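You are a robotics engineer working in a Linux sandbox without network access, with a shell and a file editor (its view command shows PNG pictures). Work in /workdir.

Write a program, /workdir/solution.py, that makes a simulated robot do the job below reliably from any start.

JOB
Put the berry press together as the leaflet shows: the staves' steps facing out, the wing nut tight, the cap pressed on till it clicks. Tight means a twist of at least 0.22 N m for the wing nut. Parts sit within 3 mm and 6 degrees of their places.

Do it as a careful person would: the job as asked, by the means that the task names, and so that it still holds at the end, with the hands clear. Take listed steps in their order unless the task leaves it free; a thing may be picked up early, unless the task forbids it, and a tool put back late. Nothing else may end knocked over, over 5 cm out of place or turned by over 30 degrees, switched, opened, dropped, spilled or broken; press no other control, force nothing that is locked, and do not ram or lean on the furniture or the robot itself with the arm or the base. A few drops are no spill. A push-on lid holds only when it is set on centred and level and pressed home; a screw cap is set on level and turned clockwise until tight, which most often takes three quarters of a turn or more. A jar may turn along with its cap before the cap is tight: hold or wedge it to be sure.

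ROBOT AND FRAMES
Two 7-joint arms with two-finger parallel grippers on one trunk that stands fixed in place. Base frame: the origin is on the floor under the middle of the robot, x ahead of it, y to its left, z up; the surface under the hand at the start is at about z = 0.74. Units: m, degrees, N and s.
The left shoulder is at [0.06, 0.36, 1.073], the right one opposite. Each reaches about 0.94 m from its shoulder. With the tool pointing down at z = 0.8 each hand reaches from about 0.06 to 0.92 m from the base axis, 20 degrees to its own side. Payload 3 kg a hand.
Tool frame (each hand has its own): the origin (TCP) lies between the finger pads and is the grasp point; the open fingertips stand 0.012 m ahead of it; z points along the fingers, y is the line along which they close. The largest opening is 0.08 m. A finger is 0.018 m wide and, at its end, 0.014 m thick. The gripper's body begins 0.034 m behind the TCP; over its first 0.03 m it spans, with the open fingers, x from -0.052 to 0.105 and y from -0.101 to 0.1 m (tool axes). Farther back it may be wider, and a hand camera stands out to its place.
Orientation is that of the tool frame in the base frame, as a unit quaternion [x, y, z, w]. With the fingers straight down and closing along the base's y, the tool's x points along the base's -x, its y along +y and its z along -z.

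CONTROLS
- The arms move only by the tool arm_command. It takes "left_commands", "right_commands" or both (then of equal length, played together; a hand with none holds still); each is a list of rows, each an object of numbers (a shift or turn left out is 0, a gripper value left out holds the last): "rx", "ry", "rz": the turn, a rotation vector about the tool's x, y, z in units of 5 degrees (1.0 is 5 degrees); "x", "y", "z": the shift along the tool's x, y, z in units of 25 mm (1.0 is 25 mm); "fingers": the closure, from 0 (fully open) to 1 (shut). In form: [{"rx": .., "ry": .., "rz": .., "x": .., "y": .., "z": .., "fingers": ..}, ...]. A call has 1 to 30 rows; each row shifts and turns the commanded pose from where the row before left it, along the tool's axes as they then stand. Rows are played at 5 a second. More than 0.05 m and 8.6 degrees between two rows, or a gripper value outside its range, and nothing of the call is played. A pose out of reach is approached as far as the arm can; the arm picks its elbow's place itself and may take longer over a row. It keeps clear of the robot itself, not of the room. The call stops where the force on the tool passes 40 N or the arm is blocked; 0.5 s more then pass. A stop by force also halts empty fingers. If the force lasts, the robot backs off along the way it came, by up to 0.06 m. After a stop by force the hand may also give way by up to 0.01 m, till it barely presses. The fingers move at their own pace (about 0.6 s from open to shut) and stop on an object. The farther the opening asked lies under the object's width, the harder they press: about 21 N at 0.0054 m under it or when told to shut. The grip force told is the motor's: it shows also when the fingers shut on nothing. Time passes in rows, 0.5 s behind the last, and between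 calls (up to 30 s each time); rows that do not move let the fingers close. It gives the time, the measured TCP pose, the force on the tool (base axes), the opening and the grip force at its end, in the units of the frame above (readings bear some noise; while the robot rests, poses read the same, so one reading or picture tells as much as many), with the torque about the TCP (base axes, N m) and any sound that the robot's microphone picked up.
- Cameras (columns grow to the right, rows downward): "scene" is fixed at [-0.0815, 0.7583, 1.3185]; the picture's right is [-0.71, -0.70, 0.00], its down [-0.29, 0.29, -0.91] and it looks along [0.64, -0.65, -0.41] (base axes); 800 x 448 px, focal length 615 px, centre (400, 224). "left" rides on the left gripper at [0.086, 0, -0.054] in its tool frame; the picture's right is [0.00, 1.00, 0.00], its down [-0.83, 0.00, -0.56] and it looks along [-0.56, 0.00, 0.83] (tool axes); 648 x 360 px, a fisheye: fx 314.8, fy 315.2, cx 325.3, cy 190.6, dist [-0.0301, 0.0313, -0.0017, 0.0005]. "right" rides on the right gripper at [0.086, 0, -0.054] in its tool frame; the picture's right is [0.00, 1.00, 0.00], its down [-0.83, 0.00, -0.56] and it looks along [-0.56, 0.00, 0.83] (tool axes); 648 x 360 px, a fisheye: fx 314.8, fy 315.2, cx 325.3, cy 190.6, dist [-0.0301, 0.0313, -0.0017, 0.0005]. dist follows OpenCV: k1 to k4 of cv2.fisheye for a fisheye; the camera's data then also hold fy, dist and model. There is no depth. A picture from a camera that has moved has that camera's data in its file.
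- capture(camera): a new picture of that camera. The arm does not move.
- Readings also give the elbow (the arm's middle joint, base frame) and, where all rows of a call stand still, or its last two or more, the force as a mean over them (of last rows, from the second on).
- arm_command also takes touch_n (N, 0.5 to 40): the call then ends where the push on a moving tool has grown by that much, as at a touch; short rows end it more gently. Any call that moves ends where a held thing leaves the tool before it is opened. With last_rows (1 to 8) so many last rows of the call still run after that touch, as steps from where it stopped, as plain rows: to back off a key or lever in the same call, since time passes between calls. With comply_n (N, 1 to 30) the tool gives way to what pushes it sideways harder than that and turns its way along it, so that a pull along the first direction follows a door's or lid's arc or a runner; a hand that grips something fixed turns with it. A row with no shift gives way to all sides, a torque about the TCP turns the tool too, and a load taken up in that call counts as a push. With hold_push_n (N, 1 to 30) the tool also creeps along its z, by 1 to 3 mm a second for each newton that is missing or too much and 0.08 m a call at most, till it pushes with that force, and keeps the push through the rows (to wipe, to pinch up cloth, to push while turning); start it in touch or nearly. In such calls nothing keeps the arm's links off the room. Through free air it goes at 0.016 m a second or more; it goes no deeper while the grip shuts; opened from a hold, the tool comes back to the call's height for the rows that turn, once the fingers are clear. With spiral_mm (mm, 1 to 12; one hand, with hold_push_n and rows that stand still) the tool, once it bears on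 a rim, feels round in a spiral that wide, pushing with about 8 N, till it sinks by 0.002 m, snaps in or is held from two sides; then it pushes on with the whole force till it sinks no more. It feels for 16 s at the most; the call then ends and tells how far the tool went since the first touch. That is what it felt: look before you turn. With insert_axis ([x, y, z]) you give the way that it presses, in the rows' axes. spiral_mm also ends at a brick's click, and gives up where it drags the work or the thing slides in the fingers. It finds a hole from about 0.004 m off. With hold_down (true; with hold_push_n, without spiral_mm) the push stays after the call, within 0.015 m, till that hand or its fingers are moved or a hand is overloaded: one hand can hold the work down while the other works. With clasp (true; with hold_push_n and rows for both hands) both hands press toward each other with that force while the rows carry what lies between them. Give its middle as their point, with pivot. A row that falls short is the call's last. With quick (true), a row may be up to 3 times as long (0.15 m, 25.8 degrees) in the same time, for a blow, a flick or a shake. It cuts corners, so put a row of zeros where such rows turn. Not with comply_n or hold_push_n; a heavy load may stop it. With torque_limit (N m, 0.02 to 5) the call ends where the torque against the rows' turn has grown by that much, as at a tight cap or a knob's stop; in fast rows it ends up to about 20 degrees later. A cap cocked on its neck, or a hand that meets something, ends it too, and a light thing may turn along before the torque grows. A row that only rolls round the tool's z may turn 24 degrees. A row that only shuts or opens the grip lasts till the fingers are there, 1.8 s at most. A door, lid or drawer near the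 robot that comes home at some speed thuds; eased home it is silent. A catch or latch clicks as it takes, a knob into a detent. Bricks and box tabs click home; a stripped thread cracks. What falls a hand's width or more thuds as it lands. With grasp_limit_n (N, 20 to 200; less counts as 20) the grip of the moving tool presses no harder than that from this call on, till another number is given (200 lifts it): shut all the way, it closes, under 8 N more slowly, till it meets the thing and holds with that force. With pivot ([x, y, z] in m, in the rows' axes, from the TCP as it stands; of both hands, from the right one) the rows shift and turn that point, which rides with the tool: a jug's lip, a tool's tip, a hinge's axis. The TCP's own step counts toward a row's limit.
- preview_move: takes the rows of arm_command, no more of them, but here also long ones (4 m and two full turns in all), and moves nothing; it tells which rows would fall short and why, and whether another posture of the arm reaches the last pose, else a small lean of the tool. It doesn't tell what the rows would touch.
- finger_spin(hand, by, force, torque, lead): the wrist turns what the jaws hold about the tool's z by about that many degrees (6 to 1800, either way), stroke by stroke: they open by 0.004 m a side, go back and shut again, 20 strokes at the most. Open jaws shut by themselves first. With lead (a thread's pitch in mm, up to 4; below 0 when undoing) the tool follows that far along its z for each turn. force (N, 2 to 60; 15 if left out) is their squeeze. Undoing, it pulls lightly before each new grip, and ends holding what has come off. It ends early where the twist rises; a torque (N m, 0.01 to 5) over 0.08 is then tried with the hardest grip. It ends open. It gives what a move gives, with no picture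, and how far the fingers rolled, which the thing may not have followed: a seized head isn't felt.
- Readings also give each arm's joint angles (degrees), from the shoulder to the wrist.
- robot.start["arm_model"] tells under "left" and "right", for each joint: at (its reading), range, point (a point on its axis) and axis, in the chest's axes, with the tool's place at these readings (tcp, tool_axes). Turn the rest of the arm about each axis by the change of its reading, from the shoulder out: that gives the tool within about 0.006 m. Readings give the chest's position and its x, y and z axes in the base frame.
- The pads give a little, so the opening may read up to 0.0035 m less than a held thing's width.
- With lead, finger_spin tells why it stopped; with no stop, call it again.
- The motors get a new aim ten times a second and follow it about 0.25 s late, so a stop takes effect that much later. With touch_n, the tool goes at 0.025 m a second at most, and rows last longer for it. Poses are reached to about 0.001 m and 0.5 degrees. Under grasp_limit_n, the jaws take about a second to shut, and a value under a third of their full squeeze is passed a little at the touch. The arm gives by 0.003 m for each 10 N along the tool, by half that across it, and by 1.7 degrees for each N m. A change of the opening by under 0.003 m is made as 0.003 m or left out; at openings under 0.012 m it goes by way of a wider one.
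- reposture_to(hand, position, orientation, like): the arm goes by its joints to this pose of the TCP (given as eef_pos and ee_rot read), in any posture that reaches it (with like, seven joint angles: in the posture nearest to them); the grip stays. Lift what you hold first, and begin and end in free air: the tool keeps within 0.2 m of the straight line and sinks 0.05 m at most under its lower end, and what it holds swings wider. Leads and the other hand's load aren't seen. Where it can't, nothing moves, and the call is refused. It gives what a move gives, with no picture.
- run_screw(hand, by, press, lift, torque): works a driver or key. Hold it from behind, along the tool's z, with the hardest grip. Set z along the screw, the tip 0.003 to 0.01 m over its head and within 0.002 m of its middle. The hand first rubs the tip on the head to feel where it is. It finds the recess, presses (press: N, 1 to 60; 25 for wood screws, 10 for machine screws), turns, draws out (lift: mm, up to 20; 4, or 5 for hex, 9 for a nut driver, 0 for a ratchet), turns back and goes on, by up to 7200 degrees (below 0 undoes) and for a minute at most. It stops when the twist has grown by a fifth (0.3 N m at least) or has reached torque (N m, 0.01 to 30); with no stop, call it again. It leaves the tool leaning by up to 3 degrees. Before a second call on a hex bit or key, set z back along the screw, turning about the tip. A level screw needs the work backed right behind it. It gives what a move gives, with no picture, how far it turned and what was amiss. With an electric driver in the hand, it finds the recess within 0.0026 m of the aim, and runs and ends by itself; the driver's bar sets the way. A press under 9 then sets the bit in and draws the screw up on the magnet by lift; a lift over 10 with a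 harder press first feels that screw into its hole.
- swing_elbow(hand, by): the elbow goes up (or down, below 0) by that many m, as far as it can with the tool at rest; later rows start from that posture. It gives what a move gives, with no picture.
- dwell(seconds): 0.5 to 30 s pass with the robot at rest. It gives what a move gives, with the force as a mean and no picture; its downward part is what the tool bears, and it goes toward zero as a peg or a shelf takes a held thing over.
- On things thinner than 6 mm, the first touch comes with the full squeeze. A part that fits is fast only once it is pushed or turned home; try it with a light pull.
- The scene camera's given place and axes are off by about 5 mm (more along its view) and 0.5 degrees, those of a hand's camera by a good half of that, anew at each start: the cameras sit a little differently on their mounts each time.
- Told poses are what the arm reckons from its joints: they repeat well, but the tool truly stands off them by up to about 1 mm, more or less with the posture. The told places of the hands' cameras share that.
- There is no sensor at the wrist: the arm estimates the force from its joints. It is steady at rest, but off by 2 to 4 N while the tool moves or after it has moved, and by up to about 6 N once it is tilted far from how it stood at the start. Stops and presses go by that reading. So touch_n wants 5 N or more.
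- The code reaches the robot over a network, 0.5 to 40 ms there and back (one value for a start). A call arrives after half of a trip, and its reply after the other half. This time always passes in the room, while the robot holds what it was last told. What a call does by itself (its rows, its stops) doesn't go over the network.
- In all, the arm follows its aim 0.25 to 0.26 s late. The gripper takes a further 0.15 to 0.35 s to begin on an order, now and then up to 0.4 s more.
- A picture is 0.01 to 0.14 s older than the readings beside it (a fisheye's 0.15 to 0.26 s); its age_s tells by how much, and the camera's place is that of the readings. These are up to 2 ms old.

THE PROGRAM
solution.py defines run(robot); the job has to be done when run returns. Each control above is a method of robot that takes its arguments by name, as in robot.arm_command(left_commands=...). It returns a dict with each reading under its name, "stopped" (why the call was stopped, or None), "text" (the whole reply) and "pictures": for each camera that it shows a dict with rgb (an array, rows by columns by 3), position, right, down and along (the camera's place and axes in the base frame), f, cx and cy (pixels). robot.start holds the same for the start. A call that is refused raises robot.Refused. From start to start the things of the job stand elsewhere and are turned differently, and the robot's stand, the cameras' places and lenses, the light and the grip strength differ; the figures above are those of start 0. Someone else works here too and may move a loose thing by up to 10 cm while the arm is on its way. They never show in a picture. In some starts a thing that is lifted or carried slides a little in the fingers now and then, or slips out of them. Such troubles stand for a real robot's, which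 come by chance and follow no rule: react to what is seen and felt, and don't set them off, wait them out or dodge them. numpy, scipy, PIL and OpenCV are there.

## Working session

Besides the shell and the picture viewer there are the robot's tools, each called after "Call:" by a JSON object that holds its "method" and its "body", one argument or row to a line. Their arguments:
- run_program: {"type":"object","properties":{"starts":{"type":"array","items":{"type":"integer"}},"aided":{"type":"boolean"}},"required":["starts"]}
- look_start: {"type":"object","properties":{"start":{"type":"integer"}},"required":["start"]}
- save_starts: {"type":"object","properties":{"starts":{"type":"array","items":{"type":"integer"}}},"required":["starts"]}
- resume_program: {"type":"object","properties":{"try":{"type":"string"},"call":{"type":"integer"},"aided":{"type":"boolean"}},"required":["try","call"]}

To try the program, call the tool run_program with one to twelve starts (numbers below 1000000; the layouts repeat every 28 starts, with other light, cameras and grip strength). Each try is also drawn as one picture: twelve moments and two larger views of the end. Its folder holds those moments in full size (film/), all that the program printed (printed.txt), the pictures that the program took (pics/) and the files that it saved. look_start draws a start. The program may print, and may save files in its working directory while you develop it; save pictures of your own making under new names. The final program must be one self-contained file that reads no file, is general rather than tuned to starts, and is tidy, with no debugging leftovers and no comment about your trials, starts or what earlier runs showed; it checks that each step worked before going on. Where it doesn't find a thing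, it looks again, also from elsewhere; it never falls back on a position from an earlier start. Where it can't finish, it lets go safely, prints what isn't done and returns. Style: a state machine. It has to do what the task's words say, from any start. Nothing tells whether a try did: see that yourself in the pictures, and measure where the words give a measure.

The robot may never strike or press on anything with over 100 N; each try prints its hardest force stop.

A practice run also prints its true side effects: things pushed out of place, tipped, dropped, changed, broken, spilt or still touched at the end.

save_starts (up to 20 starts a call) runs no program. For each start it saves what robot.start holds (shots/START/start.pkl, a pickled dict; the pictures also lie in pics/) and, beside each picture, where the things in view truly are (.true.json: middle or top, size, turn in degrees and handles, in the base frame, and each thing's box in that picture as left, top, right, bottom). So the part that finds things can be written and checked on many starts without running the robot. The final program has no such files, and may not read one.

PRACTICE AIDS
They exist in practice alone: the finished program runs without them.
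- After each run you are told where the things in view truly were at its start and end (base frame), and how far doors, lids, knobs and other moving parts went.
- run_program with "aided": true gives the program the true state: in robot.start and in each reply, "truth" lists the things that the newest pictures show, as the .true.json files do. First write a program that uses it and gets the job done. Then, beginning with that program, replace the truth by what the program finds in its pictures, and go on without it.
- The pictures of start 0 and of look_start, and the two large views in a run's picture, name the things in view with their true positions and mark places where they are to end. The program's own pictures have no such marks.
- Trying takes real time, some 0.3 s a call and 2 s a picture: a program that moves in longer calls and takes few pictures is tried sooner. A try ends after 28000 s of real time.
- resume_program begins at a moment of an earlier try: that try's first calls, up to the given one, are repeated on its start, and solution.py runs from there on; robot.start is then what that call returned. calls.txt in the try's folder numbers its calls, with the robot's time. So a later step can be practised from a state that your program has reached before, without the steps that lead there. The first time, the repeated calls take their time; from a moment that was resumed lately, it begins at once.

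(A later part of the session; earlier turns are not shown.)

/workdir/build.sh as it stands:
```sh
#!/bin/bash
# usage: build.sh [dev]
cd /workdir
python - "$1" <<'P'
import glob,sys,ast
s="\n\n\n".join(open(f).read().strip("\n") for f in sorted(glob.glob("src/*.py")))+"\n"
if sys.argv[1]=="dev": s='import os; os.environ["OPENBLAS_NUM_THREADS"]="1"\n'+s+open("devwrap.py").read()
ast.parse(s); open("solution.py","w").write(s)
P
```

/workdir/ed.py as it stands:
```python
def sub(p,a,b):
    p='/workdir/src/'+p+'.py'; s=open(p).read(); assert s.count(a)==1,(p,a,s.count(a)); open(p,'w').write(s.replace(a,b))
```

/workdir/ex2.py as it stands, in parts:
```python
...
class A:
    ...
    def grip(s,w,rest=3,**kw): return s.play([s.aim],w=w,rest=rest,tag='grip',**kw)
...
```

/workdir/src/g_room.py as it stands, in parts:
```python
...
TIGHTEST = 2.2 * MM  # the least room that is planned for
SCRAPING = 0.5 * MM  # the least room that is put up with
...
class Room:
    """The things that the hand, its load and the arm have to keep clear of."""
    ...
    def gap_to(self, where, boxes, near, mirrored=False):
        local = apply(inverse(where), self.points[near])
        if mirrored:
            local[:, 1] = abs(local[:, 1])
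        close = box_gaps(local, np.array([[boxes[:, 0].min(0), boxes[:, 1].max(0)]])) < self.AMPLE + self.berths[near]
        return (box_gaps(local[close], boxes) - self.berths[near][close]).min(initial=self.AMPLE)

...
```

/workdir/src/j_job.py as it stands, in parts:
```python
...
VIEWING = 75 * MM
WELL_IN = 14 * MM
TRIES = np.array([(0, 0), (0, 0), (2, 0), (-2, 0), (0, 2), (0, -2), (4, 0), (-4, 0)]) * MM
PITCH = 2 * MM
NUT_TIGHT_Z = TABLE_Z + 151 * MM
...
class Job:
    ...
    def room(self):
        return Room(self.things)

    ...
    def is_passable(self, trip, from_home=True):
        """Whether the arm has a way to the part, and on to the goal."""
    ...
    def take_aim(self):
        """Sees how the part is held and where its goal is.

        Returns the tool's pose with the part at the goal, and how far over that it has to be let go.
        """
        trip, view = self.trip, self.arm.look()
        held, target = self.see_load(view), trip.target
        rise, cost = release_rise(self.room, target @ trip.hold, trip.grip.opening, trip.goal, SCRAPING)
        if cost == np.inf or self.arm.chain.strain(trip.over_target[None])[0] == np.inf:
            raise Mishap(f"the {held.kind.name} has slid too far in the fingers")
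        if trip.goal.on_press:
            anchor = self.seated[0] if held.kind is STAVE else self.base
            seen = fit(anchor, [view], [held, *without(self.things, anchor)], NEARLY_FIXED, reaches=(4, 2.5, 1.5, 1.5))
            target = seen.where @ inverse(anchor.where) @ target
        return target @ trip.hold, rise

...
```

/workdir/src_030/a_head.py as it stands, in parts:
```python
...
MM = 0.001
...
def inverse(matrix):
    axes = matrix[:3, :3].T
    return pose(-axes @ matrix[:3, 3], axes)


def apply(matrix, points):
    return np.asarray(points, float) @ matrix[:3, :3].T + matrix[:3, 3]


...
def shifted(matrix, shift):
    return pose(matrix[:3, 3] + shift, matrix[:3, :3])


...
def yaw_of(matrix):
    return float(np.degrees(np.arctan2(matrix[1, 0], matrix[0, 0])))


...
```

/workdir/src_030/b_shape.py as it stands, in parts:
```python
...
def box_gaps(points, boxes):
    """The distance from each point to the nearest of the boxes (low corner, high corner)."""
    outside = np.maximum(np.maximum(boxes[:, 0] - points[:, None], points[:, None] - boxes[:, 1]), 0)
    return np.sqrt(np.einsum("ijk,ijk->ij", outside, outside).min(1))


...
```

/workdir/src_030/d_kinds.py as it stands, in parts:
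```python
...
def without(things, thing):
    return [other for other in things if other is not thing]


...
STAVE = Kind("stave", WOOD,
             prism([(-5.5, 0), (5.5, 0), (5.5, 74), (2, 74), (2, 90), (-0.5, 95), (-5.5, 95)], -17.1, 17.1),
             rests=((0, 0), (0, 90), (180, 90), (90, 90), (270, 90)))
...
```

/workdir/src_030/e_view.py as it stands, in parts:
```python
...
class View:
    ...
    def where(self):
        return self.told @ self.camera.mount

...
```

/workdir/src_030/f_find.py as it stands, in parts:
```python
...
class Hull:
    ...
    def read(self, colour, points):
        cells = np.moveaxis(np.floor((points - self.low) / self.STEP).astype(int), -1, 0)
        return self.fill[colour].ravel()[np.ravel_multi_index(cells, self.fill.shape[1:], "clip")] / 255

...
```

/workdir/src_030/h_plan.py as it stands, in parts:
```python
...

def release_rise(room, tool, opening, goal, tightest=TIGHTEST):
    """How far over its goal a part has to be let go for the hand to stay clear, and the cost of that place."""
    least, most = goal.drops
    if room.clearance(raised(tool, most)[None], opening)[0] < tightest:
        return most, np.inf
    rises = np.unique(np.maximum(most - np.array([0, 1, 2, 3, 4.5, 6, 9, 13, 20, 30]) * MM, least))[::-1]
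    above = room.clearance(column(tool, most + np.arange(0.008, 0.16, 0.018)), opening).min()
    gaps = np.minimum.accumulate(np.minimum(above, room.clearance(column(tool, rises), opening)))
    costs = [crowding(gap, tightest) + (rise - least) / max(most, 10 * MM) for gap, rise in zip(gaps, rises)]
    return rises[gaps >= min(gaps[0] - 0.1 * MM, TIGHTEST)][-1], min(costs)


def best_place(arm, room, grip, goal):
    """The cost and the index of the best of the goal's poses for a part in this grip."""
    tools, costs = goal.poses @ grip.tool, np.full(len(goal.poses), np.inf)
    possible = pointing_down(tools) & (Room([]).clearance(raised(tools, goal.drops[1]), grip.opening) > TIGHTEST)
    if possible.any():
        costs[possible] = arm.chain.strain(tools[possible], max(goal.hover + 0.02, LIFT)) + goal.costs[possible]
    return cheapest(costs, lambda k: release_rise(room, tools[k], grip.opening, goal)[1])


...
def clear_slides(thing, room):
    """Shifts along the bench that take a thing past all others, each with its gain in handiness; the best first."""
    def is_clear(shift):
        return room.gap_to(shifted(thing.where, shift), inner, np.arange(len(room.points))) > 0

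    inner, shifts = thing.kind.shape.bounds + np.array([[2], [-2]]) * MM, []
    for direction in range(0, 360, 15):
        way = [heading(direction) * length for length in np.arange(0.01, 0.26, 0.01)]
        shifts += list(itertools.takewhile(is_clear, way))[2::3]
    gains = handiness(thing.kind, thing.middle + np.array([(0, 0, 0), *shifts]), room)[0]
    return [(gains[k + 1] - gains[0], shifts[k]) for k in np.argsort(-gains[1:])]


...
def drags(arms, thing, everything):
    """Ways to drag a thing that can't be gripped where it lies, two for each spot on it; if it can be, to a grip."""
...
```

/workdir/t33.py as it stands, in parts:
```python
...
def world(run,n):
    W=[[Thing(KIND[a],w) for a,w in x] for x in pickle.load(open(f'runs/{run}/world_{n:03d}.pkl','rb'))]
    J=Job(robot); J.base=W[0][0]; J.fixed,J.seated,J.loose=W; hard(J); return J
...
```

```bash
cd /workdir; grep -n -B14 -A12 "no stave can be" runs/031_start109/log.txt | cut -c1-260 | head -80
```

```text
49-    #173 let in_hand a0.65 seen[ 0.9 -0.2  0.4] 1 true slide[-0.1  0.5  0.1] tilt1/0 err[ 0.9 -0.8  0.3] dy0
50-    #176 seated stave True a0.73 sh0.84 d[0.1 0.9 0.3] 2.5 e[ 1.2  0.3 -0.5] dy-0 tilt0/0 true[679.  56. 827.]
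51-choose #176 t393.3 stave [820.4 218.9 787.5] left w34 l0 z98 c3.4 cpu4.8
52-  approach #178 t400.8 e[ 0.5 -0.6  0.5] dy-0 tilt0/0 true[821. 218. 787.] h75
53-  grasp #180 t406.3 op32.8
54-    #183 lin in_hand a0.63 seen[-0. -0.  0.] 1 true slide[ 1.1  1.1 -0.4] tilt1/0 err[-1.2 -1.1  0.4] dy0
55-    #185 ins in_hand a0.63 seen[-0.1 -0.2 -0.5] 1 true slide[ 1.4  1.5 -0.4] tilt0/0 err[-1.6 -1.7 -0.1] dy1
56-    #187 let in_hand a0.60 seen[ 0.3  0.  -0.5] 1 true slide[ 1.6  1.  -0.9] tilt0/0 err[-1.4 -1.   0.4] dy0
57-    #190 seated stave True a0.68 sh0.84 d[-0.4 -1.2 -0.3] 2.2 e[ 0.6  1.9 -0.5] dy-0 tilt0/0 true[624.  -1. 827.]
58-choose #190 t424.7 stave [627.6 345.1 787.5] left w34 l0 z98 c3.3 cpu5.9
59-  approach #192 t433.8 e[ 0.9 -0.4  0.5] dy0 tilt0/0 true[628. 344. 787.] h74
60-  grasp #194 t439.8 op32.9
61-    #197 lin in_hand a0.85 seen[0.5 0.1 1.4] 1 true slide[1.  0.4 0.6] tilt0/0 err[-0.6 -0.3  0.8] dy1
62-    #204 seated stave True a0.90 sh0.45 d[ 0.1 -0.3  0. ] 0.6 e[ 0.8  0.7 -0.5] dy-0 tilt0/0 true[640. -39. 827.]
63:choose #204 t457.5 FAILED Mishap no stave can be taken
64-  recover #205 t460.0 
65-  survey #243 t520.6 
66-    #243 seated stave True a0.72 sh1.00 d[-0.4 -0.4  0.9] 0.7 e[ 1.   1.3 -0.5] dy-0 tilt0/0 true[679. -56. 827.]
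67-    #243 seated stave True a0.67 sh1.00 d[-0.5  0.2  1.2] 0.4 e[ 0.9  1.2 -0.5] dy-0 tilt0/0 true[640.  39. 827.]
68-    #243 seated stave True a0.69 sh1.00 d[-0.6  0.   0.3] 0.2 e[ 0.4  1.  -0.5] dy-0 tilt0/0 true[719.  39. 827.]
69-    #243 seated stave True a0.71 sh0.98 d[-0.3 -0.2  1.7] 0.7 e[ 0.2  0.5 -0.5] dy-0 tilt0/0 true[719. -39. 827.]
70-    #243 seated stave True a0.70 sh1.00 d[-0.7  0.1  1. ] 0.3 e[ 1.2  1.3 -0.5] dy-0 tilt0/0 true[679.  55. 827.]
71-    #243 seated stave True a0.67 sh0.84 d[-1.3 -0.7  1.5] 0.5 e[ 0.6  1.9 -0.5] dy-0 tilt0/0 true[624.  -1. 827.]
72-    #243 seated stave True a0.67 sh1.00 d[-1.1 -0.3  1.1] 0.5 e[ 0.8  0.7 -0.5] dy-0 tilt0/0 true[640. -39. 827.]
73-  take_stock #243 t520.6 rack:0.66 pres:0.77 top :0.77 stav:0.66([610.7 -74.6 745.5] tilt90) spac:0.77 spac:0.74 wing:0.76 wash:0.79 cap:0.73
74:choose #243 t520.6 FAILED Mishap no stave can be taken
75-  recover #243 t520.6 
76-  survey #279 t597.3 
77-    #279 seated stave True a0.69 sh1.00 d[ 0.2 -0.4  1.5] 0.8 e[ 1.   1.3 -0.5] dy-0 tilt0/0 true[679. -56. 827.]
78-    #279 seated stave True a0.65 sh1.00 d[-0.3  0.3  0.9] 0.2 e[ 0.9  1.2 -0.5] dy-0 tilt0/0 true[640.  39. 827.]
79-    #279 seated stave True a0.68 sh1.00 d[-0.7 -0.2  0.6] 0.9 e[ 0.4  1.  -0.5] dy-0 tilt0/0 true[719.  39. 827.]
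80-    #279 seated stave True a0.63 sh0.95 d[-0.  -0.2  1.8] 1.1 e[ 0.2  0.5 -0.5] dy-0 tilt0/0 true[719. -39. 827.]
81-    #279 seated stave True a0.68 sh1.00 d[-0.4 -0.   0.9] 0.7 e[ 1.2  1.3 -0.5] dy-0 tilt0/0 true[679.  55. 827.]
82-    #279 seated stave True a0.63 sh0.84 d[-0.5 -0.5  0.6] 1.3 e[ 0.6  1.9 -0.5] dy-0 tilt0/0 true[624.  -1. 827.]
83-    #279 seated stave True a0.64 sh1.00 d[-1.5 -0.2  1.1] 0.5 e[ 0.8  0.7 -0.5] dy-0 tilt0/0 true[640. -39. 827.]
84-  take_stock #279 t597.3 rack:0.65 pres:0.76 top :0.74 stav:0.78([608.7 -74.7 752.1] tilt85) spac:0.76 spac:0.74 wing:0.78 wash:0.77 cap:0.68
85-choose #279 t597.3 stave DRAG [608.7 -74.7 752.1] left w0 l55 z-1 c-1.0 cpu82.1
86-  approach #284 t638.8 e[ 1.5 -0.7  1.2] dy4 tilt85/85 true[609. -76. 750.] h124
```

```bash
cd /workdir; grep "^choose\|FAILED\|  # \|drag" runs/031_start111/log.txt | cut -c1-200
```

```text
choose #40 t63.5 socket ring [ 494.5 -178.   752. ] right w18 l40 z21 c8.3 cpu3.0
    # 46  the force on the tool passed its limit at 40  [ 439.8 -172.4  765.8] F [0.9, -0.6, -1.1] T [-0.07, 0.17, 0.14] op 0.0359
reach_down #46 t111.3 FAILED Mishap the hand met something over the socket ring
choose #85 t169.6 socket ring [ 427.3 -172.6  752. ] right w18 l40 z21 c8.3 cpu2.9
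choose #101 t228.7 stave [487.7 -59.1 757.1] left w8 l45 z92 c7.8 cpu1.4
choose #119 t272.2 stave [792.8  44.2 787.5] left w34 l12 z92 c1.6 cpu1.3
    # 128  the held thing left the tool; the commanded   [793.8  43.8 938.7] F [0.1, 0.3, -0.6] T [0.09, 0.1, -0.13] op 0.0003
carry #128 t294.4 FAILED Slip the part slipped out of the fingers
choose #166 t352.2 stave DRAG [797.2 107.6 745.5] left w0 l90 z45 c0.7 cpu14.4
    # 173  the force on the tool changed by as much as   [796.8 106.3 763. ] F [1.5, -1.0, -0.4] T [0.24, 0.27, 0.05] op 0.0
  drag #175 t404.2 
choose #213 t463.3 stave DRAG [813.7 133.  745.5] left w0 l90 z85 c5.6 cpu14.7
    # 220  the force on the tool changed by as much as   [823.2 171.7 763. ] F [0.0, 0.2, 0.3] T [0.12, 0.12, 0.02] op 0.0
  drag #222 t516.6 
choose #260 t575.5 stave STAGE [743.7  84.2 787.5] left w34 l0 z92 c0.4 cpu33.8
choose #312 t691.5 stave DRAG [798.4  75.9 745.5] left w0 l90 z61 c1.3 cpu14.9
    # 319  the force on the tool changed by as much as   [794.1  89.7 763. ] F [-0.8, 0.3, 0.2] T [0.07, -0.01, -0.09] op 0.0
  drag #321 t744.9 
choose #360 t805.7 stave STAGE [756.8  33.8 745.5] left w34 l60 z90 c10.9 cpu1.4
choose #414 t923.1 stave [390.2 327.5 745.5] left w34 l40 z62 c8.1 cpu0.8
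    # 422  the held thing left the tool; the commanded   [454.3 272.  921. ] F [-1.2, -0.4, -2.4] T [-0.05, 0.22, -0.13] op 0.0
carry #422 t960.9 FAILED Slip the part slipped out of the fingers
choose #461 t1021.3 stave [434.  271.2 745.5] left w34 l60 z62 c8.3 cpu0.7
choose #478 t1076.8 stave [568.5 381.9 787.5] left w34 l0 z92 c0.6 cpu1.7
choose #497 t1123.1 stave [618.5 295.8 787.5] left w34 l0 z92 c2.9 cpu4.4
choose #511 t1160.1 stave [486.6  10.6 787.5] right w34 l0 z98 c3.3 cpu6.8
    # 519  the held thing left the tool; the commanded  thud [491.1   7.5 964.2] F [-0.2, -0.9, -0.6] T [0.0, -0.17, -0.17] op 0.0219
carry #519 t1186.4 FAILED Slip the part slipped out of the fingers
choose #558 t1244.6 stave [ 403.1 -126.3  787.5] left w34 l0 z98 c3.3 cpu8.8
    # 564  the held thing left the tool; the commanded   [ 404.7 -123.3  953.8] F [0.7, -0.1, -0.4] T [0.08, 0.1, -0.14] op 0.0
carry #564 t1281.7 FAILED Slip the part slipped out of the fingers
choose #602 t1338.0 stave STAGE [ 491.8 -125.6  757.1] right w11 l90 z62 c13.9 cpu4.7
choose #652 t1443.6 stave [ 476.7 -226.   757.1] right w8 l60 z90 c10.8 cpu0.9
choose #669 t1494.5 stave [486.3   9.1 787.5] right w34 l0 z98 c3.3 cpu6.4
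    # 675  the held thing left the tool; the commanded   [487.4   6.4 946.7] F [0.5, -1.2, 0.6] T [0.12, 0.02, -0.11] op 0.0
carry #675 t1516.0 FAILED Slip the part slipped out of the fingers
choose #713 t1573.3 stave DRAG [565.5 -10.1 745.5] left w0 l90 z48 c-3.0 cpu46.0
    # 718  the force on the tool changed by as much as   [561.6  -2.  763. ] F [-0.8, 0.0, 1.1] T [0.09, 0.05, -0.05] op 0.0
  drag #721 t1627.8 
choose #760 t1687.4 stave STAGE [ 416.7 -158.2  745.5] right w34 l50 z62 c7.3 cpu4.2
choose #812 t1804.2 stave [ 479.  -226.9  787.5] right w34 l0 z98 c3.3 cpu5.0
choose #828 t1856.2 stave [555.9  89.1 787.5] left w34 l0 z98 c3.6 cpu6.5
choose #846 t1898.2 stave [625.2 162.4 787.5] left w34 l0 z98 c3.2 cpu4.2
choose #859 t1926.9 top hoop [ 818.7 -366.2  749. ] right w14 l0 z14 c3.1 cpu1.1
choose #875 t1962.5 pressing plate [445.2 126.6 766. ] left w32 l0 z54 c2.1 cpu9.7
choose #892 t2008.4 spacer [849.2 249.4 752. ] left w48 l6 z25 c2.6 cpu5.4
choose #906 t2046.6 spacer [698.1 397.1 752. ] left w48 l0 z25 c0.9 cpu5.0
choose #919 t2078.6 washer [ 667.6 -564.   744. ] right w38 l0 z14 c1.2 cpu3.1
choose #935 t2113.7 wing nut [ 603.2 -462.7  750. ] right w32 l0 z16 c0.3 cpu1.5
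    # 946  the force on the tool changed by as much as   [679.4 -51.8 918.3] F [1.8, -1.3, -1.5] T [-0.09, 0.11, 0.12] op 0.0316
    # 1021  the torque grew by the amount asked; the com  [679.5 -50.2 904.4] F [0.2, 0.5, 0.6] T [-0.79, 0.49, -0.26] op 0.068
    # 1026  the torque grew by the amount asked; the com  [679.3 -50.3 903.4] F [-1.0, -0.4, -0.5] T [-0.68, 0.33, -0.43] op 0.068
choose #1028 t2363.6 cap [ 643.4 -295.2  749. ] right w22 l0 z14 c0.7 cpu2.6
    # 1048  the force on the tool changed by as much as  snap [679.5 -49.8 943.6] F [1.3, -0.9, 0.0] T [0.18, 0.08, 0.08] op 0.0
```

```bash
cd /workdir; cat t33.py; grep "^choose\|FAILED\|take_stock\|drag" runs/031_start109/log.txt | cut -c1-220 | head -30; ls runs/031_start109/world*; sed -n 1,105p src/b_shape.py
```

```text
exec(open('t9.py').read().split("if __name__")[0])
def world(run,n):
    W=[[Thing(KIND[a],w) for a,w in x] for x in pickle.load(open(f'runs/{run}/world_{n:03d}.pkl','rb'))]
    J=Job(robot); J.base=W[0][0]; J.fixed,J.seated,J.loose=W; hard(J); return J
if __name__=='__main__':
    J=world(sys.argv[1],int(sys.argv[2])); t=[t for t in J.loose if t.kind.name==sys.argv[3]][0]
    for a in J.arms: print(a.side,a.chain.forward(HOME_JOINTS[None])[2][0,4:6].round(1).tolist())
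    print({x.kind.name[:4]+str(i):round(h,1) for i,(x,h) in enumerate(J.hardness.items())})
    print('now',hardness(J.arms,t,J.things))
    for way in(J.to_press,J.to_bench):
        for p in way(t): print(way.__name__,desc(p),yaw_of(p.pick),bool(J.is_passable(p)))
    for l in (0,12,24):
      for yaw in range(0,360,30):
        T=pose(t.where[:3,3]+.014*UP,tool_axes(yaw,l)); print(l,yaw,f'{J.arms[1].chain.strain(T[None],LIFT)[0]:.1f}',f'{J.room.clearance(T[None],.056)[0]*1000:.0f}',f'{J.room.clearance(column(T,np.arange(.015,.16,.02)),.056).min()*1000:.0f}',end=' | ')
      print()
  take_stock #39 t62.0 rack:0.65 sock:0.66 pres:0.81 top :0.74 stav:0.75 stav:0.71 stav:0.68 stav:0.75 stav:0.78 stav:0.70 stav:0.68 stav:0.70 spac:0.78 spac:0.80 wing:0.73 wash:0.78 cap:0.68
choose #39 t62.0 socket ring [390.1 -97.3 752. ] left w18 l40 z21 c8.3 cpu3.1
choose #53 t118.0 stave [423.1 284.8 787.5] left w34 l0 z92 c1.8 cpu1.4
choose #69 t157.1 stave [861.2 291.3 787.5] left w34 l12 z92 c1.6 cpu1.6
choose #82 t185.0 stave [504.2 128.8 787.5] right w34 l0 z92 c0.7 cpu2.3
choose #98 t219.6 stave [769.4  70.5 787.5] left w34 l0 z98 c3.3 cpu4.5
choose #115 t258.8 stave [564.7 -37.6 787.5] right w34 l0 z98 c3.4 cpu5.1
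carry #124 t283.0 FAILED Slip the part slipped out of the fingers
  take_stock #162 t341.5 rack:0.67 pres:0.81 top :0.76 stav:0.70 stav:0.69 stav:0.70 stav:0.66([610.3 -74.7 745.5] tilt90) spac:0.79 spac:0.80 wing:0.75 wash:0.79 cap:0.69
choose #162 t341.5 stave [622.9 160.7 787.5] left w34 l0 z98 c3.3 cpu8.5
choose #176 t393.3 stave [820.4 218.9 787.5] left w34 l0 z98 c3.4 cpu4.8
choose #190 t424.7 stave [627.6 345.1 787.5] left w34 l0 z98 c3.3 cpu5.9
choose #204 t457.5 FAILED Mishap no stave can be taken
  take_stock #243 t520.6 rack:0.66 pres:0.77 top :0.77 stav:0.66([610.7 -74.6 745.5] tilt90) spac:0.77 spac:0.74 wing:0.76 wash:0.79 cap:0.73
choose #243 t520.6 FAILED Mishap no stave can be taken
  take_stock #279 t597.3 rack:0.65 pres:0.76 top :0.74 stav:0.78([608.7 -74.7 752.1] tilt85) spac:0.76 spac:0.74 wing:0.78 wash:0.77 cap:0.68
choose #279 t597.3 stave DRAG [608.7 -74.7 752.1] left w0 l55 z-1 c-1.0 cpu82.1
  drag #289 t658.1 
  take_stock #327 t714.8 rack:0.63 pres:0.78 top :0.76 stav:0.81([ 434.5 -121.6  745.5] tilt90) spac:0.79 spac:0.79 wing:0.76 wash:0.78 cap:0.70
choose #327 t714.8 stave STAGE [ 434.5 -121.6  745.5] left w34 l50 z62 c7.2 cpu4.6
  take_stock #384 t842.9 rack:0.66 pres:0.78 top :0.75 stav:0.72 spac:0.78 spac:0.77 wing:0.75 wash:0.78 cap:0.71
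choose #384 t842.9 stave [ 452.6 -124.8  787.5] right w34 l0 z98 c3.4 cpu7.9
choose #399 t895.6 top hoop [ 787.8 -406.4  749. ] right w14 l0 z14 c3.3 cpu1.5
choose #414 t929.4 pressing plate [526.7 266.3 766. ] left w32 l0 z54 c2.1 cpu6.3
grasp #422 t952.3 FAILED Mishap the fingers didn't close on the pressing plate
  take_stock #461 t1011.3 rack:0.63 pres:0.79 spac:0.80 spac:0.78 wing:0.76 wash:0.78 cap:0.72
choose #461 t1011.3 pressing plate [471.7 222.  766. ] left w32 l0 z54 c2.6 cpu5.7
choose #478 t1063.5 spacer [612.5 470.3 752. ] left w48 l0 z25 c2.1 cpu6.2
choose #492 t1098.5 spacer [701.  462.3 752. ] left w48 l0 z25 c0.9 cpu4.8
choose #505 t1129.4 washer [ 567.6 -268.8  744. ] right w38 l0 z14 c1.2 cpu2.8
runs/031_start109/world_039.pkl
runs/031_start109/world_053.pkl
runs/031_start109/world_069.pkl
runs/031_start109/world_082.pkl
runs/031_start109/world_098.pkl
runs/031_start109/world_115.pkl
runs/031_start109/world_162.pkl
runs/031_start109/world_176.pkl
runs/031_start109/world_190.pkl
runs/031_start109/world_204.pkl
runs/031_start109/world_243.pkl
runs/031_start109/world_279.pkl
runs/031_start109/world_327.pkl
runs/031_start109/world_384.pkl
runs/031_start109/world_399.pkl
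runs/031_start109/world_414.pkl
runs/031_start109/world_461.pkl
runs/031_start109/world_478.pkl
runs/031_start109/world_492.pkl
runs/031_start109/world_505.pkl
runs/031_start109/world_522.pkl
runs/031_start109/world_566.pkl
runs/031_start109/world_582.pkl
runs/031_start109/world_660.pkl
runs/031_start109/world_674.pkl
runs/031_start109/world_680.pkl

# ---------------------------------------------------------------- shapes (built in mm, kept in m)

def lathe(profile, sides=24):
    """The faces of a solid of revolution. The profile (apothem, z) runs counter-clockwise; a flat side faces +x."""
    angles = (np.arange(sides) + 0.5) * 2 * np.pi / sides
    stretch = 1 / np.cos(np.pi / sides) if sides <= 8 else 2 / (1 + np.cos(np.pi / sides))
    rim = np.stack([np.cos(angles), np.sin(angles), 0 * angles], 1) * stretch
    rings = [rim * r + UP * z for r, z in profile]
    faces = []
    for (r0, _), (r1, _), low, high in zip(profile, profile[1:] + profile[:1], rings, rings[1:] + rings[:1]):
        if r0 and r1:
            faces += [np.array([low[k - 1], low[k], high[k], high[k - 1]]) for k in range(sides)]
        elif r0 or r1:
            faces.append(low if r0 else high[::-1])
    return faces


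def prism(outline, y0, y1):
    """The faces of an outline (x, z; counter-clockwise, star-shaped from its first corner) drawn out along y."""
    front, back = (np.array([(x, y, z) for x, z in outline], float) for y in (y0, y1))
    sides = [np.array([front[k], front[k - 1], back[k - 1], back[k]]) for k in range(len(outline))]
    return sides + [front, back[::-1]]


def box(x0, x1, y0, y1, z0, z1):
    return prism([(x0, z0), (x1, z0), (x1, z1), (x0, z1)], y0, y1)


def turned(faces, *yaws):
    return [face @ turn("z", yaw).T for yaw in yaws for face in faces]


def box_gaps(points, boxes):
    """The distance from each point to the nearest of the boxes (low corner, high corner)."""
    outside = np.maximum(np.maximum(boxes[:, 0] - points[:, None], points[:, None] - boxes[:, 1]), 0)
    return np.sqrt(np.einsum("ijk,ijk->ij", outside, outside).min(1))


class Shape:
    """A solid as flat faces, with its edges and the two face normals at each."""

    def __init__(self, faces):
        faces = [face * MM for face in faces]
        self.triangles = np.array([(f[0], f[k], f[k + 1]) for f in faces for k in range(1, len(f) - 1)])
        self.corners = np.unique(np.round(np.concatenate(faces), 6), axis=0)
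        open_edges, ends, normals = {}, [], []
        for face in faces:
            normal = np.cross(face, np.roll(face, -1, 0)).sum(0)
            normal = normal / norm(normal)
            keys = [tuple(np.round(corner, 7)) for corner in face]
            for k in range(len(face)):
                other = open_edges.pop((keys[k], keys[k - 1]), None)
                if other is None:
                    open_edges[keys[k - 1], keys[k]] = normal
                elif normal @ other < 0.9999:
                    ends.append((face[k - 1], face[k]))
                    normals.append((normal, other))
        self.ends, self.normals = np.array(ends), np.array(normals)
        self.sharp = (self.normals[:, 0] * self.normals[:, 1]).sum(1) < 0.85
        self.bounds = np.array([[self.corners.min(0), self.corners.max(0)]])
        self.middle = self.bounds[0].mean(0)
        self.radius = norm(self.corners - self.middle).max()
        a, b, c = self.triangles.transpose(1, 0, 2)
        self.area = norm(np.cross(b - a, c - a)).sum() / 2

    def skin(self, count):
        """Points spread evenly over the surface, and the normal at each."""
        a, b, c = self.triangles.transpose(1, 0, 2)
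        normals = np.cross(b - a, c - a)
        areas = np.cumsum(norm(normals))
        k = np.searchsorted(areas, (np.arange(count) + 0.5) / count * areas[-1])
        shares = np.random.default_rng(0).dirichlet((1, 1, 1), count)
        return (shares[:, :, None] * self.triangles[k]).sum(1), normals[k] / norm(normals[k])[:, None]

    def cloud(self, spacing):
        """Points that cover the surface and, more densely, the sharp edges."""
        points = self.skin(int(6 * self.area / spacing ** 2))[0]
        points = points[np.unique(np.round(points / spacing), axis=0, return_index=True)[1]]
        edges = [np.linspace(a, b, int(2 * norm(b - a) / spacing) + 2) for a, b in self.ends[self.sharp]]
        return np.unique(np.round(np.concatenate([points, *edges]), 5), axis=0)

    def hit(self, origin, rays):
        """How far along each ray (in its own lengths) this solid is met; inf where it isn't."""
        reach = np.full(len(rays), np.inf)
        to_middle = self.middle - origin
        near = np.flatnonzero(norm(np.cross(unit(rays), to_middle)) < self.radius)
        if len(near):
            a, b, c = (self.triangles - origin).transpose(1, 0, 2)
            volume = (a * np.cross(b, c)).sum(1)
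            a, b, c, volume = (v[volume < 0] for v in (a, b, c, volume))
            u, v, w = (rays[near] @ np.cross(p, q).T for p, q in ((a, b), (b, c), (c, a)))
            inside = (u <= 0) & (v <= 0) & (w <= 0)
            reach[near] = np.where(inside, volume / np.minimum(u + v + w, -1e-30), np.inf).min(1, initial=np.inf)
        return reach


def first_hit(things, origin, rays):
    """How far along each ray the nearest of the things is met."""
    reach = np.full(len(rays), np.inf)
    for thing in things:
        local = inverse(thing.where)
        reach = np.minimum(reach, thing.kind.shape.hit(apply(local, origin), rays @ local[:3, :3].T))
    return reach
```

```bash
cd /workdir; cat src/f_find.py; cat src/d_kinds.py
```

```text
# ---------------------------------------------------------------- finding things

DOUBTED, BELIEVED, SURE = 0.3, 0.42, 0.62  # degrees of agreement with the views
LEAST_EVIDENCE = 60


def colour_labels(view, rays, known):
    """The likeliest colour at each pixel. The rack is paler than the staves, and counts as bench where it is known."""
    labels = view.colours.argmax(0).astype(np.uint8)
    blocks = first_hit([thing for thing in known if thing.kind is RACK], view.where[:3, 3], rays) < np.inf
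    if blocks.any():
        rack = cv2.resize(blocks.reshape(view.size[::-1] // view.COARSE).astype(np.uint8), tuple(view.size)) > 0
        warmth = cv2.GaussianBlur(np.log(view.image[..., 0] + 10) - np.log(view.image[..., 2] + 10), (0, 0), 1)
        labels[rack & (labels == WOOD) & (warmth < np.percentile(warmth[rack], 30) + 0.1)] = GREY
    return labels


class Hull:
    """A grid of cells over a region, with how well the views agree that each is filled with each colour."""

    STEP = 4 * MM

    def __init__(self, views, known, low, high):
        xs, ys, zs = (np.arange(a + self.STEP / 2, b, self.STEP) for a, b in zip(low, high))
        self.low = np.array(low) - self.STEP
        self.fill = np.zeros((len(PALETTE), len(xs) + 2, len(ys) + 2, len(zs) + 2), np.uint8)
        sights = []
        for view in views:
            eye, rays = view.where[:3, 3], view.coarse_rays()
            depth = first_hit([*known, *view.fingers], eye, rays)
            landing = eye[0] + rays[:, 0] * (TABLE_Z - eye[2]) / np.minimum(rays[:, 2], -0.01)
            depth[landing < low[0]] = 0  # what lies past the bench's near edge may have any colour
            depth = ndimage.minimum_filter(depth.reshape(view.size[::-1] // view.COARSE), 2)
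            sights.append((view, colour_labels(view, rays, known), depth))
        level = np.stack(np.meshgrid(xs, ys, [0.0], indexing="ij"), -1).reshape(-1, 3)
        for k, z in enumerate(zs, 1):
            votes = np.zeros((len(PALETTE), len(level)), np.float32)
            for view, labels, depth in sights:
                cells = np.flatnonzero(votes[GREY] < 2)
                points = level[cells] + z * UP
                pixels = view.project(points)
                seen = view.inside(pixels, 1)
                column, row = np.round(pixels[seen]).astype(int).T
                clear = norm(points[seen] - view.where[:3, 3]) < depth[row // view.COARSE, column // view.COARSE]
                votes[labels[row, column][clear], cells[seen][clear]] += 1
            total = votes.sum(0)
            fill = (votes - 0.3 * (total - votes) - 1.5 * votes[GREY]) / (total + 0.7) * (votes[GREY] < 2)
            self.fill[:, 1:-1, 1:-1, k] = 255 * np.clip(fill, 0, 1).reshape(-1, len(xs), len(ys))

    def read(self, colour, points):
        cells = np.moveaxis(np.floor((points - self.low) / self.STEP).astype(int), -1, 0)
        return self.fill[colour].ravel()[np.ravel_multi_index(cells, self.fill.shape[1:], "clip")] / 255

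    def cells(self, colour):
        return self.low + (np.argwhere(self.fill[colour] > 60) + 0.5) * self.STEP

    def erase(self, thing):
        """Takes the cells that a thing explains out of the hull."""
        cells = self.cells(thing.kind.colour)
        explained = box_gaps(apply(inverse(thing.where), cells), thing.kind.shape.bounds) < 5.5 * MM
        self.fill[thing.kind.colour][tuple(((cells[explained] - self.low) / self.STEP).astype(int).T)] = 0

    def scores(self, kind, poses, count=None):
        """How well the kind at each pose fills the hull and leaves the space round it empty."""
        inner, outer = (self.read(kind.colour, apply_each(poses, points[:count])) for points in (kind.core, kind.shell))
        return inner.mean(1) - 0.7 * outer.mean(1)

    def ranked(self, kind, poses):
        """The poses that score, the best first."""
        scores = np.concatenate([self.scores(kind, batch) for batch in np.array_split(poses, len(poses) // 2000 + 1)])
        return poses[np.argsort(-scores)[:np.count_nonzero(scores > 0.12)]]

    def placings(self, kind, axes, origins, most):
        """The few origins at which the kind, turned so, looks likeliest at a glance."""
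        poses = np.tile(pose(axes=axes), (len(origins), 1, 1))
        poses[:, :3, 3] = origins
        return poses[np.argsort(-self.scores(kind, poses, 16))[:most]]

    def resting_guesses(self, kind):
        """Poses of the kind in each of its ways to rest on the bench."""
        cells, poses = self.cells(kind.colour), []
        step = min(15.0, np.degrees(5 * MM / kind.shape.radius))
        for rest in kind.rests:
            for yaw in np.arange(0, 360 / (kind.fold if abs(rest[2, 2]) > 0.99 else 1), step):
                axes = turn("z", yaw) @ rest
                origins, height = cells - axes @ kind.anchor, kind.resting(axes)[2, 3]
                origins = np.unique(origins[abs(origins[:, 2] - height) <= self.STEP] * (1, 1, 0), axis=0)
                poses.append(self.placings(kind, axes, origins + height * UP, 150))
        return self.ranked(kind, np.concatenate(poses))

    def tumbled_guesses(self, kind, near=None):
        """Poses of the kind turned in any way, anywhere or near a point, each shaken till it fills the hull best."""
        cells, random = self.cells(kind.colour), np.random.default_rng(0)
        if near is not None:
            cells = cells[norm(cells - near) < kind.shape.radius]
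        cells = cells[random.permutation(len(cells))[:500]]
        poses = self.ranked(kind, np.concatenate([self.placings(kind, axes, cells - axes @ kind.anchor, 4)
                                                  for axes in Rotation.random(1000, 0).as_matrix()]))[:150]
        for size in (1, 1, 0.6, 0.6, 0.4, 0.4) if len(poses) else ():
            shakes = [twist(size * spread((3, 3, 3), (7, 7, 7)) * random.normal(size=6)) for _ in range(24)]
            shaken = poses[:, None] @ pose(kind.shape.middle) @ [np.eye(4), *shakes] @ pose(-kind.shape.middle)
            poses = np.array([batch[self.scores(kind, batch).argmax()] for batch in shaken])
        return self.ranked(kind, poses)


def look_alikes(thing):
    """The thing, and its half turns that are easily mistaken for it."""
    axes = {STAVE: "xyz", RING: "x", NUT: "x", CAP: "x"}.get(thing.kind, "")
    twins = [Thing(thing.kind, thing.where @ thing.kind.half_turn(axis)) for axis in axes]
    return [thing] + [twin for twin in twins if twin.on_bench or not thing.on_bench]


def distinct(kind, guesses, most):
    """The first few guesses that differ clearly, and the first for each way to rest."""
    chosen = []
    for guess in (Thing(kind, where) for where in guesses[:400]):
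        new_rest = guess.on_bench and all(norm(thing.where[2, :3] - guess.where[2, :3]) > 0.1 for thing in chosen)
        if new_rest or (len(chosen) < most
                        and all(cKDTree(thing.corners).query(guess.corners)[0].max() > 6 * MM for thing in chosen)):
            chosen.append(guess)
    return chosen


def nearest_views(point, views, count=9):
    showing = [view for view in views if view.inside(view.project(point))]
    return sorted(showing, key=lambda view: norm(view.where[:3, 3] - point))[:count]


def overlap(thing, other):
    """Whether two things of a kind take up the same room."""
    core = apply(inverse(other.where) @ thing.where, thing.kind.core)
    return other.kind is thing.kind and (box_gaps(core, thing.kind.shape.bounds) == 0).mean() > 0.2


def best_resting(guesses, views, others):
    """The best fit of a thing that rests on the bench. Where that is poor, it is sought more widely, at every yaw."""
    thing = rate(best_fit(guesses, views[:5], others, ON_BENCH), views, others)
    if DOUBTED / 2 < thing.agreement < SURE and thing.kind in LEAFLET_ORDER:
        yaws = range(0, 360 // (thing.kind.fold if thing.upright else 1), 20)
        spins = [pose(thing.middle, turn("z", yaw)) @ pose(-thing.middle) for yaw in yaws]
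        rival = best_fit([Thing(thing.kind, spin @ thing.where) for spin in spins], views[:5], others, ON_BENCH,
                         reaches=(14, 10, *REACHES))
        thing = unless_beaten(thing, rate(rival, views, others))
    return thing


def best_tumbled(guesses, views, others):
    """The best fit of a thing that may lean on something. If it nearly rests on the bench, it probably does."""
    thing = best_fit(guesses, views[:5], others, ANYHOW, reaches=(9, 6, *REACHES))
    thing = best_fit(look_alikes(thing), views, others, ANYHOW)
    kind, axes = thing.kind, thing.where[:3, :3]
    for rest in kind.rests:
        levelled = Rotation.from_rotvec(np.cross(axes @ rest[2], UP)).as_matrix() @ axes
        settled = Thing(kind, kind.resting(levelled, *thing.middle[:2]))
        if settled.on_bench and norm(settled.corners - thing.corners).max() < 3 * MM:
            return best_fit([settled], views, others, ON_BENCH)
    return thing


def find(kind, count, hull, views, known, resting=True, believed=BELIEVED):
    """Up to count things of a kind besides the known ones: either resting on the bench, or tumbled in any way."""
    guesses, found = hull.resting_guesses(kind) if resting else hull.tumbled_guesses(kind), []
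    for _ in range(count + 10):
        if len(found) == count or not len(guesses):
            break
        middles = apply_each(guesses, kind.shape.middle[None])[:, 0]
        close = norm(middles - middles[0]) < max(0.45 * kind.shape.radius, 12 * MM)
        near, others = nearest_views(middles[0], views), [*known, *found]
        if resting:
            thing = best_resting(distinct(kind, guesses[close], 5), near, others)
            thing = best_fit(look_alikes(thing), near, others, ON_BENCH)
            if kind in LEAFLET_ORDER and BELIEVED / 2 < thing.agreement < SURE:
                rivals = [thing, *distinct(kind, hull.tumbled_guesses(kind, thing.middle), 10)]
                thing = unless_beaten(thing, best_tumbled(rivals, near, others))
        else:
            thing = best_tumbled(distinct(kind, guesses[close], 10), near, others)
        guesses = guesses[~close]
        borne_out = thing.agreement > believed and thing.evidence > LEAST_EVIDENCE
        if borne_out and not any(overlap(thing, other) for other in others):
            found.append(thing)
            hull.erase(thing)
            guesses = guesses[hull.read(kind.colour, apply_each(guesses, kind.core[:20])).mean(1) > 0.15]
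    return found


def find_leaflet(base, views):
    """The leaflet's board behind the base, found by its bright edge: first its foot, then its sides."""
    def contrast(poses, inner, outer):
        total = 0
        for view in views:
            pixels = [view.project(apply_each(poses, points * MM)) for points in (inner, outer)]
            step = (sample(view.image, pixels[0]) - sample(view.image, pixels[1])).mean(2)
            total = total + (np.clip(step, -10, 25) * view.inside(pixels[0])).sum(1)
        return poses[np.argmax(total)]

    foot = np.linspace((1, -130, 6.5), (1, 130, 6.5), 30)
    where = contrast(np.array([base.where @ flat_pose(x, 0.03, 0, yaw) for x in np.arange(0.12, 0.3, 0.002)
                               for yaw in np.arange(-12, 12.1, 1)]), foot, foot - (6, 0, 0))
    sides = np.concatenate([np.linspace((5, y, 13.5), (140, y, 250), 20) for y in (-208, 208)])
    where = contrast(np.array([where @ pose((0, y, 0)) for y in np.arange(-0.2, 0.2, 0.002)]),
                     sides, sides * (1, 1.03, 1))
    return fit(Thing(LEAFLET, where), views, [base], spread((4, 4, 0), (0, 0, 1)), reaches=(4, 3, 2))


# ---------------------------------------------------------------- what there is

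GREY, BLACK, RED, WOOD, WALNUT, BRASS, GREEN = range(7)

# Each colour is a line from lit to shaded, and a width, in (log R/G, log G/B, log G) against the bench's colour.
PALETTE = np.array([
    [(0.00, 0.00, 0.60), (0.01, 0.01, -0.45), (0.040, 0.035, 0.15)],
    [(-0.06, -0.11, -0.55), (-0.02, -0.07, -1.90), (0.035, 0.035, 0.15)],
    [(0.45, 0.00, -0.50), (1.20, 0.10, -2.20), (0.110, 0.055, 0.40)],
    [(0.11, 0.18, 0.35), (0.27, 0.35, -0.70), (0.035, 0.050, 0.30)],
    [(0.17, 0.01, -0.40), (0.31, 0.21, -1.20), (0.040, 0.045, 0.30)],
    [(0.06, 0.45, 0.40), (0.20, 0.65, -0.40), (0.060, 0.075, 0.40)],
    [(-0.24, 0.08, 0.00), (-0.60, 0.35, -1.30), (0.080, 0.060, 0.40)]], np.float32)


class Kind:
    """A sort of thing. It looks the same fold times round its z, and also upside down if it is reversible.

    Each of its rests is a way to lie on the bench: a turn about its z, then a tilt about y.
    """

    def __init__(self, name, colour, faces, fold=1, reversible=False, rests=((0, 0),)):
        self.name, self.colour, self.fold, self.reversible = name, colour, fold, reversible
        self.shape = Shape(faces)
        self.rests = [turn("y", tilt) @ turn("z", spin) for spin, tilt in rests]
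        self.skin, self.skin_normals = self.shape.skin(160)
        self.core, shell = (np.random.default_rng(0).permutation(self.skin + depth * MM * self.skin_normals)
                            for depth in (-1.5, 8))
        self.shell = shell[cKDTree(self.shape.skin(2000)[0]).query(shell)[0] > 6 * MM]
        self.anchor = self.core[norm(self.core - self.core.mean(0)).argmin()]
        spacing = max(6 * MM, self.shape.radius / 35)
        self.cloud, self.berth = self.shape.cloud(spacing), spacing - 6 * MM

    def resting(self, axes, x=0.0, y=0.0):
        """The pose on the bench with these axes and the middle over (x, y)."""
        middle = axes @ self.shape.middle
        return pose((x - middle[0], y - middle[1], TABLE_Z - (self.shape.corners @ axes[2]).min()), axes)

    def half_turn(self, axis):
        return pose(self.shape.middle, turn(axis, 180)) @ pose(-self.shape.middle)


class Thing:
    def __init__(self, kind, where):
        self.kind, self.where = kind, where
        self.shown = self.agreement = self.evidence = 0.0

    @property
    def middle(self):
        return apply(self.where, self.kind.shape.middle)

    @property
    def upright(self):
        return tilt_of(self.where) < 15 or (self.kind.reversible and tilt_of(self.where) > 165)

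    @property
    def on_bench(self):
        """Whether it lies on the bench in one of its kind's ways."""
        return (abs(self.corners[:, 2].min() - TABLE_Z) < 0.1 * MM
                and any(norm(self.where[2, :3] - rest[2]) < 0.01 for rest in self.kind.rests))

    @property
    def corners(self):
        return apply(self.where, self.kind.shape.corners)


def without(things, thing):
    return [other for other in things if other is not thing]


def tube(inner, outer, height, sides=32):
    return lathe([(inner, 0), (outer, 0), (outer, height), (inner, height)], sides)


BASE = Kind("base", GREEN,
            lathe([(0, 31), (89.5, 31), (96.3, 49.3), (92, 49.3), (88.4, 35), (0, 35)], 48)
            + lathe([(0, 35.1), (46, 35.1), (46, 39.6), (43, 43), (0, 43)], 8)
            + lathe([(0, 43.1), (6.8, 43.1), (6.8, 178), (4.6, 182.4), (0, 182.4)], 16)
            + turned(prism([(-14, 32), (14, 32), (14, 35), (-14, 35)], 93, 123) + box(11.5, 14, 95, 123, 35.1, 46)
                     + box(-14, -11.5, 95, 123, 35.1, 46), 90)
            + turned(box(70, 110, -11.5, 11.5, 0, 6), 0, 120, 240))
RACK = Kind("rack", WOOD, box(-47.5, 47.5, -105, 105, 0, 24), fold=2)
LEAFLET = Kind("leaflet", GREY, prism([(0, 4.7), (2, 1), (230, 1), (230, 260), (149, 266.4)], -210, 210))
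WALLS = Kind("walls", RED, box(392, 500, -730, 730, 0, 260) + box(-500, 500, 728, 830, 0, 260)
             + box(-500, 500, -830, -725, 0, 800))
PAD = Kind("finger pad", BLACK, box(-9.1, 9.1, 0, 9.2, -6.6, 8.1))
FINGER = Kind("finger", GREY, box(-11, 11, -2.5, 16, -9, 10) + box(-12, 12, 5, 30, -36, -6))

RING = Kind("socket ring", RED,
            lathe([(46.5, 0), (64.5, 0), (64.5, 24), (62.6, 24), (61.5, 4), (49.5, 4), (48.6, 24), (46.5, 24)], 8),
            fold=8, rests=((0, 0), (0, 180), (0, 90)))
STAVE = Kind("stave", WOOD,
             prism([(-5.5, 0), (5.5, 0), (5.5, 74), (2, 74), (2, 90), (-0.5, 95), (-5.5, 95)], -17.1, 17.1),
             rests=((0, 0), (0, 90), (180, 90), (90, 90), (270, 90)))
HOOP = Kind("top hoop", RED, tube(59.4, 62.5, 18, 8) + turned(box(62.6, 87.3, -7, 7, 1, 17.2), 0, 180),
            fold=2, reversible=True)
PLATE = Kind("pressing plate", WOOD, lathe([(7.6, 0), (45, 0), (45, 12), (16, 12), (16, 52), (7.6, 52)], 32),
             fold=24, rests=((0, 0), (0, 126), (0, 180)))
SPACER = Kind("spacer", WALNUT, tube(7.5, 24, 24), fold=24, reversible=True, rests=((0, 0), (0, 90)))
WASHER = Kind("washer", BRASS, tube(8.5, 19, 8), fold=24, reversible=True)
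NUT = Kind("wing nut", GREEN, tube(7.4, 15.8, 20) + turned(box(14, 34, -4, 4, 7, 19), 0, 180),
           fold=2, rests=((0, 0), (0, 180), (90, 90)))
CAP = Kind("cap", BLACK, lathe([(0, 0), (11, 0), (11, 14), (7, 18), (0, 18)]),
           fold=24, rests=((0, 0), (0, 180), (0, 90)))

LEAFLET_ORDER = [RING] + [STAVE] * 8 + [HOOP, PLATE, SPACER, SPACER, WASHER, NUT, CAP]
```

```bash
cd /workdir; cat > t36.py <<'E'
exec(open('t33.py').read().rsplit("if __name__",1)[0])
J=world(sys.argv[1],int(sys.argv[2])); t=[t for t in J.loose if t.kind is STAVE and not t.upright][0]
print(t.middle,yaw_of(t.where),t.where[:3,2], t.where[:3,0])
O=Room(without(J.things,t)); inner=t.kind.shape.bounds+np.array([[2],[-2]])*MM
print('inside',(box_gaps(apply(inverse(t.where),O.points),inner)==0).sum())
s=clear_slides(t,O); print(len(s),[(round(g,2),(x*1000).astype(int)[:2].tolist()) for g,x in s[:8]])
t0=time.time(); D=drags(J.arms,t,J.things); print(len(D),time.time()-t0,[(round(d.cost,1),bool(J.is_passable(d))) for d in D[:8]])
E
(python t36.py 031_start109 243 > o1.txt 2>&1 & python t36.py 031_start109 279 > o2.txt 2>&1; wait); cat o1.txt o2.txt; cat v9.py | head -30
```

```text
[ 0.61 -0.07  0.75] 122.487093055103 [ 0.54 -0.84 -0.  ] [-0.  0. -1.]
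inside 37
0 []
0 0.0492706298828125 []
[ 0.61 -0.07  0.75] 145.64964304683716 [ 0.52 -0.85  0.09] [-0.08  0.05  1.  ]
inside 0
133 [(np.float64(0.79), [-173, -46]), (np.float64(0.77), [-144, -38]), (np.float64(0.76), [-169, 169]), (np.float64(0.75), [-181, -105]), (np.float64(0.75), [-129, -75]), (np.float64(0.74), [-103, -60]), (np.float64(0.74), [-180, 0]), (np.float64(0.73), [-155, -90])]
14 95.6390585899353 [(np.float64(2.3), True), (np.float64(2.3), True), (np.float64(-0.5), True), (np.float64(-0.5), True), (np.float64(0.6), True), (np.float64(0.6), True), (np.float64(2.7), True), (np.float64(3.0), True)]
exec(open('lib.py').read())
# picture at call n with the trip's thing drawn: python v9.py RUN:n,n
ims=[]
for a in sys.argv[1:]:
    r,ns=a.split(':'); C={c.n:c for c in cases(r)}
    for n in ns.split(','):
        c=C[int(n)]; v=view_of(c); t=Thing(KIND[c.trip['kind']],c.trip['where']); O=[x for x in things_of(c) if norm(x.middle-t.middle)>1e-4]
        im=draw(v,[t],O,zoom=2); p=(v.project(t.middle)*2).astype(int); y0=int(np.clip(p[1]-200,0,720-400)); x0=int(np.clip(p[0]-250,0,1296-500)); ims.append(im[y0:y0+400,x0:x0+500])
Image.fromarray(np.hstack(ims)).save('o.png')
```

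```bash
cd /workdir; python - <<'P'
from ed import sub
sub('h_plan','''    """Shifts along the bench that take a thing past all others, each with its gain in handiness; the best first."""
    def is_clear(shift):
        return room.gap_to(shifted(thing.where, shift), inner, np.arange(len(room.points))) > 0

    inner, shifts = thing.kind.shape.bounds + np.array([[2], [-2]]) * MM, []
''','''    """Shifts along the bench that take a thing past all others, each with its gain in handiness; the best first.

    What seems to reach into the thing is taken to lie under it.
    """
    def is_clear(shift):
        return room.gap_to(shifted(thing.where, shift), inner, outside) > 0

    inner, shifts = thing.kind.shape.bounds + np.array([[2], [-2]]) * MM, []
    outside = np.flatnonzero(box_gaps(apply(inverse(thing.where), room.points), inner))
''')
sub('h_plan','''def release_rise(room, tool, opening, goal, tightest=TIGHTEST):
    """How far over its goal a part has to be let go for the hand to stay clear, and the cost of that place."""
    least, most = goal.drops
''','''def release_rise(room, tool, opening, drops, tightest=TIGHTEST):
    """How far over its goal a part has to be let go for the hand to stay clear, and the cost of that place."""
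    least, most = drops
''')
sub('h_plan','''release_rise(room, tools[k], grip.opening, goal)[1])''','''release_rise(room, tools[k], grip.opening, goal.drops)[1])''')
sub('j_job','''        rise, cost = release_rise(self.room, target @ trip.hold, trip.grip.opening, trip.goal, SCRAPING)
''','''        drops = trip.goal.drops if trip.goal.on_press else (trip.goal.drops[0], FREE_FALL)
        rise, cost = release_rise(self.room, target @ trip.hold, trip.grip.opening, drops, SCRAPING)
''')
sub('j_job','''WELL_IN = 14 * MM
''','''WELL_IN = 14 * MM
FREE_FALL = 9 * MM  # the highest that a part is let go over the bench
''')
P
./build.sh dev; grep -n "release_rise" *.py | grep -v solution | head; (python t36.py 031_start109 243 > o1.txt 2>&1 & python t36.py 031_start109 162 > o2.txt 2>&1; wait); cat o1.txt o2.txt
```

```text
[ 0.61 -0.07  0.75] 122.487093055103 [ 0.54 -0.84 -0.  ] [-0.  0. -1.]
inside 37
87 [(np.float64(0.82), [-173, -46]), (np.float64(0.8), [-144, -38]), (np.float64(0.78), [-169, 169]), (np.float64(0.77), [-181, -105]), (np.float64(0.77), [-129, -75]), (np.float64(0.76), [-202, 54]), (np.float64(0.76), [-202, -54]), (np.float64(0.76), [-180, 0])]
8 50.61199069023132 [(np.float64(-5.0), True), (np.float64(-5.0), True), (np.float64(-1.8), True), (np.float64(-1.5), True), (np.float64(-0.5), True), (np.float64(-0.5), True), (np.float64(0.5), True), (np.float64(0.5), True)]
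[ 0.61 -0.07  0.75] -57.768656966734184 [ 0.53 -0.85  0.  ] [ 0. -0. -1.]
inside 37
95 [(np.float64(0.81), [-173, -46]), (np.float64(0.8), [-144, -38]), (np.float64(0.78), [-169, 169]), (np.float64(0.77), [-181, -105]), (np.float64(0.77), [-129, -75]), (np.float64(0.76), [-180, 0]), (np.float64(0.76), [-103, -60]), (np.float64(0.75), [-202, 54])]
8 44.038440465927124 [(np.float64(-5.0), True), (np.float64(-5.0), True), (np.float64(-1.8), True), (np.float64(-1.5), True), (np.float64(-0.4), True), (np.float64(-0.4), True), (np.float64(0.6), True), (np.float64(0.6), True)]
```

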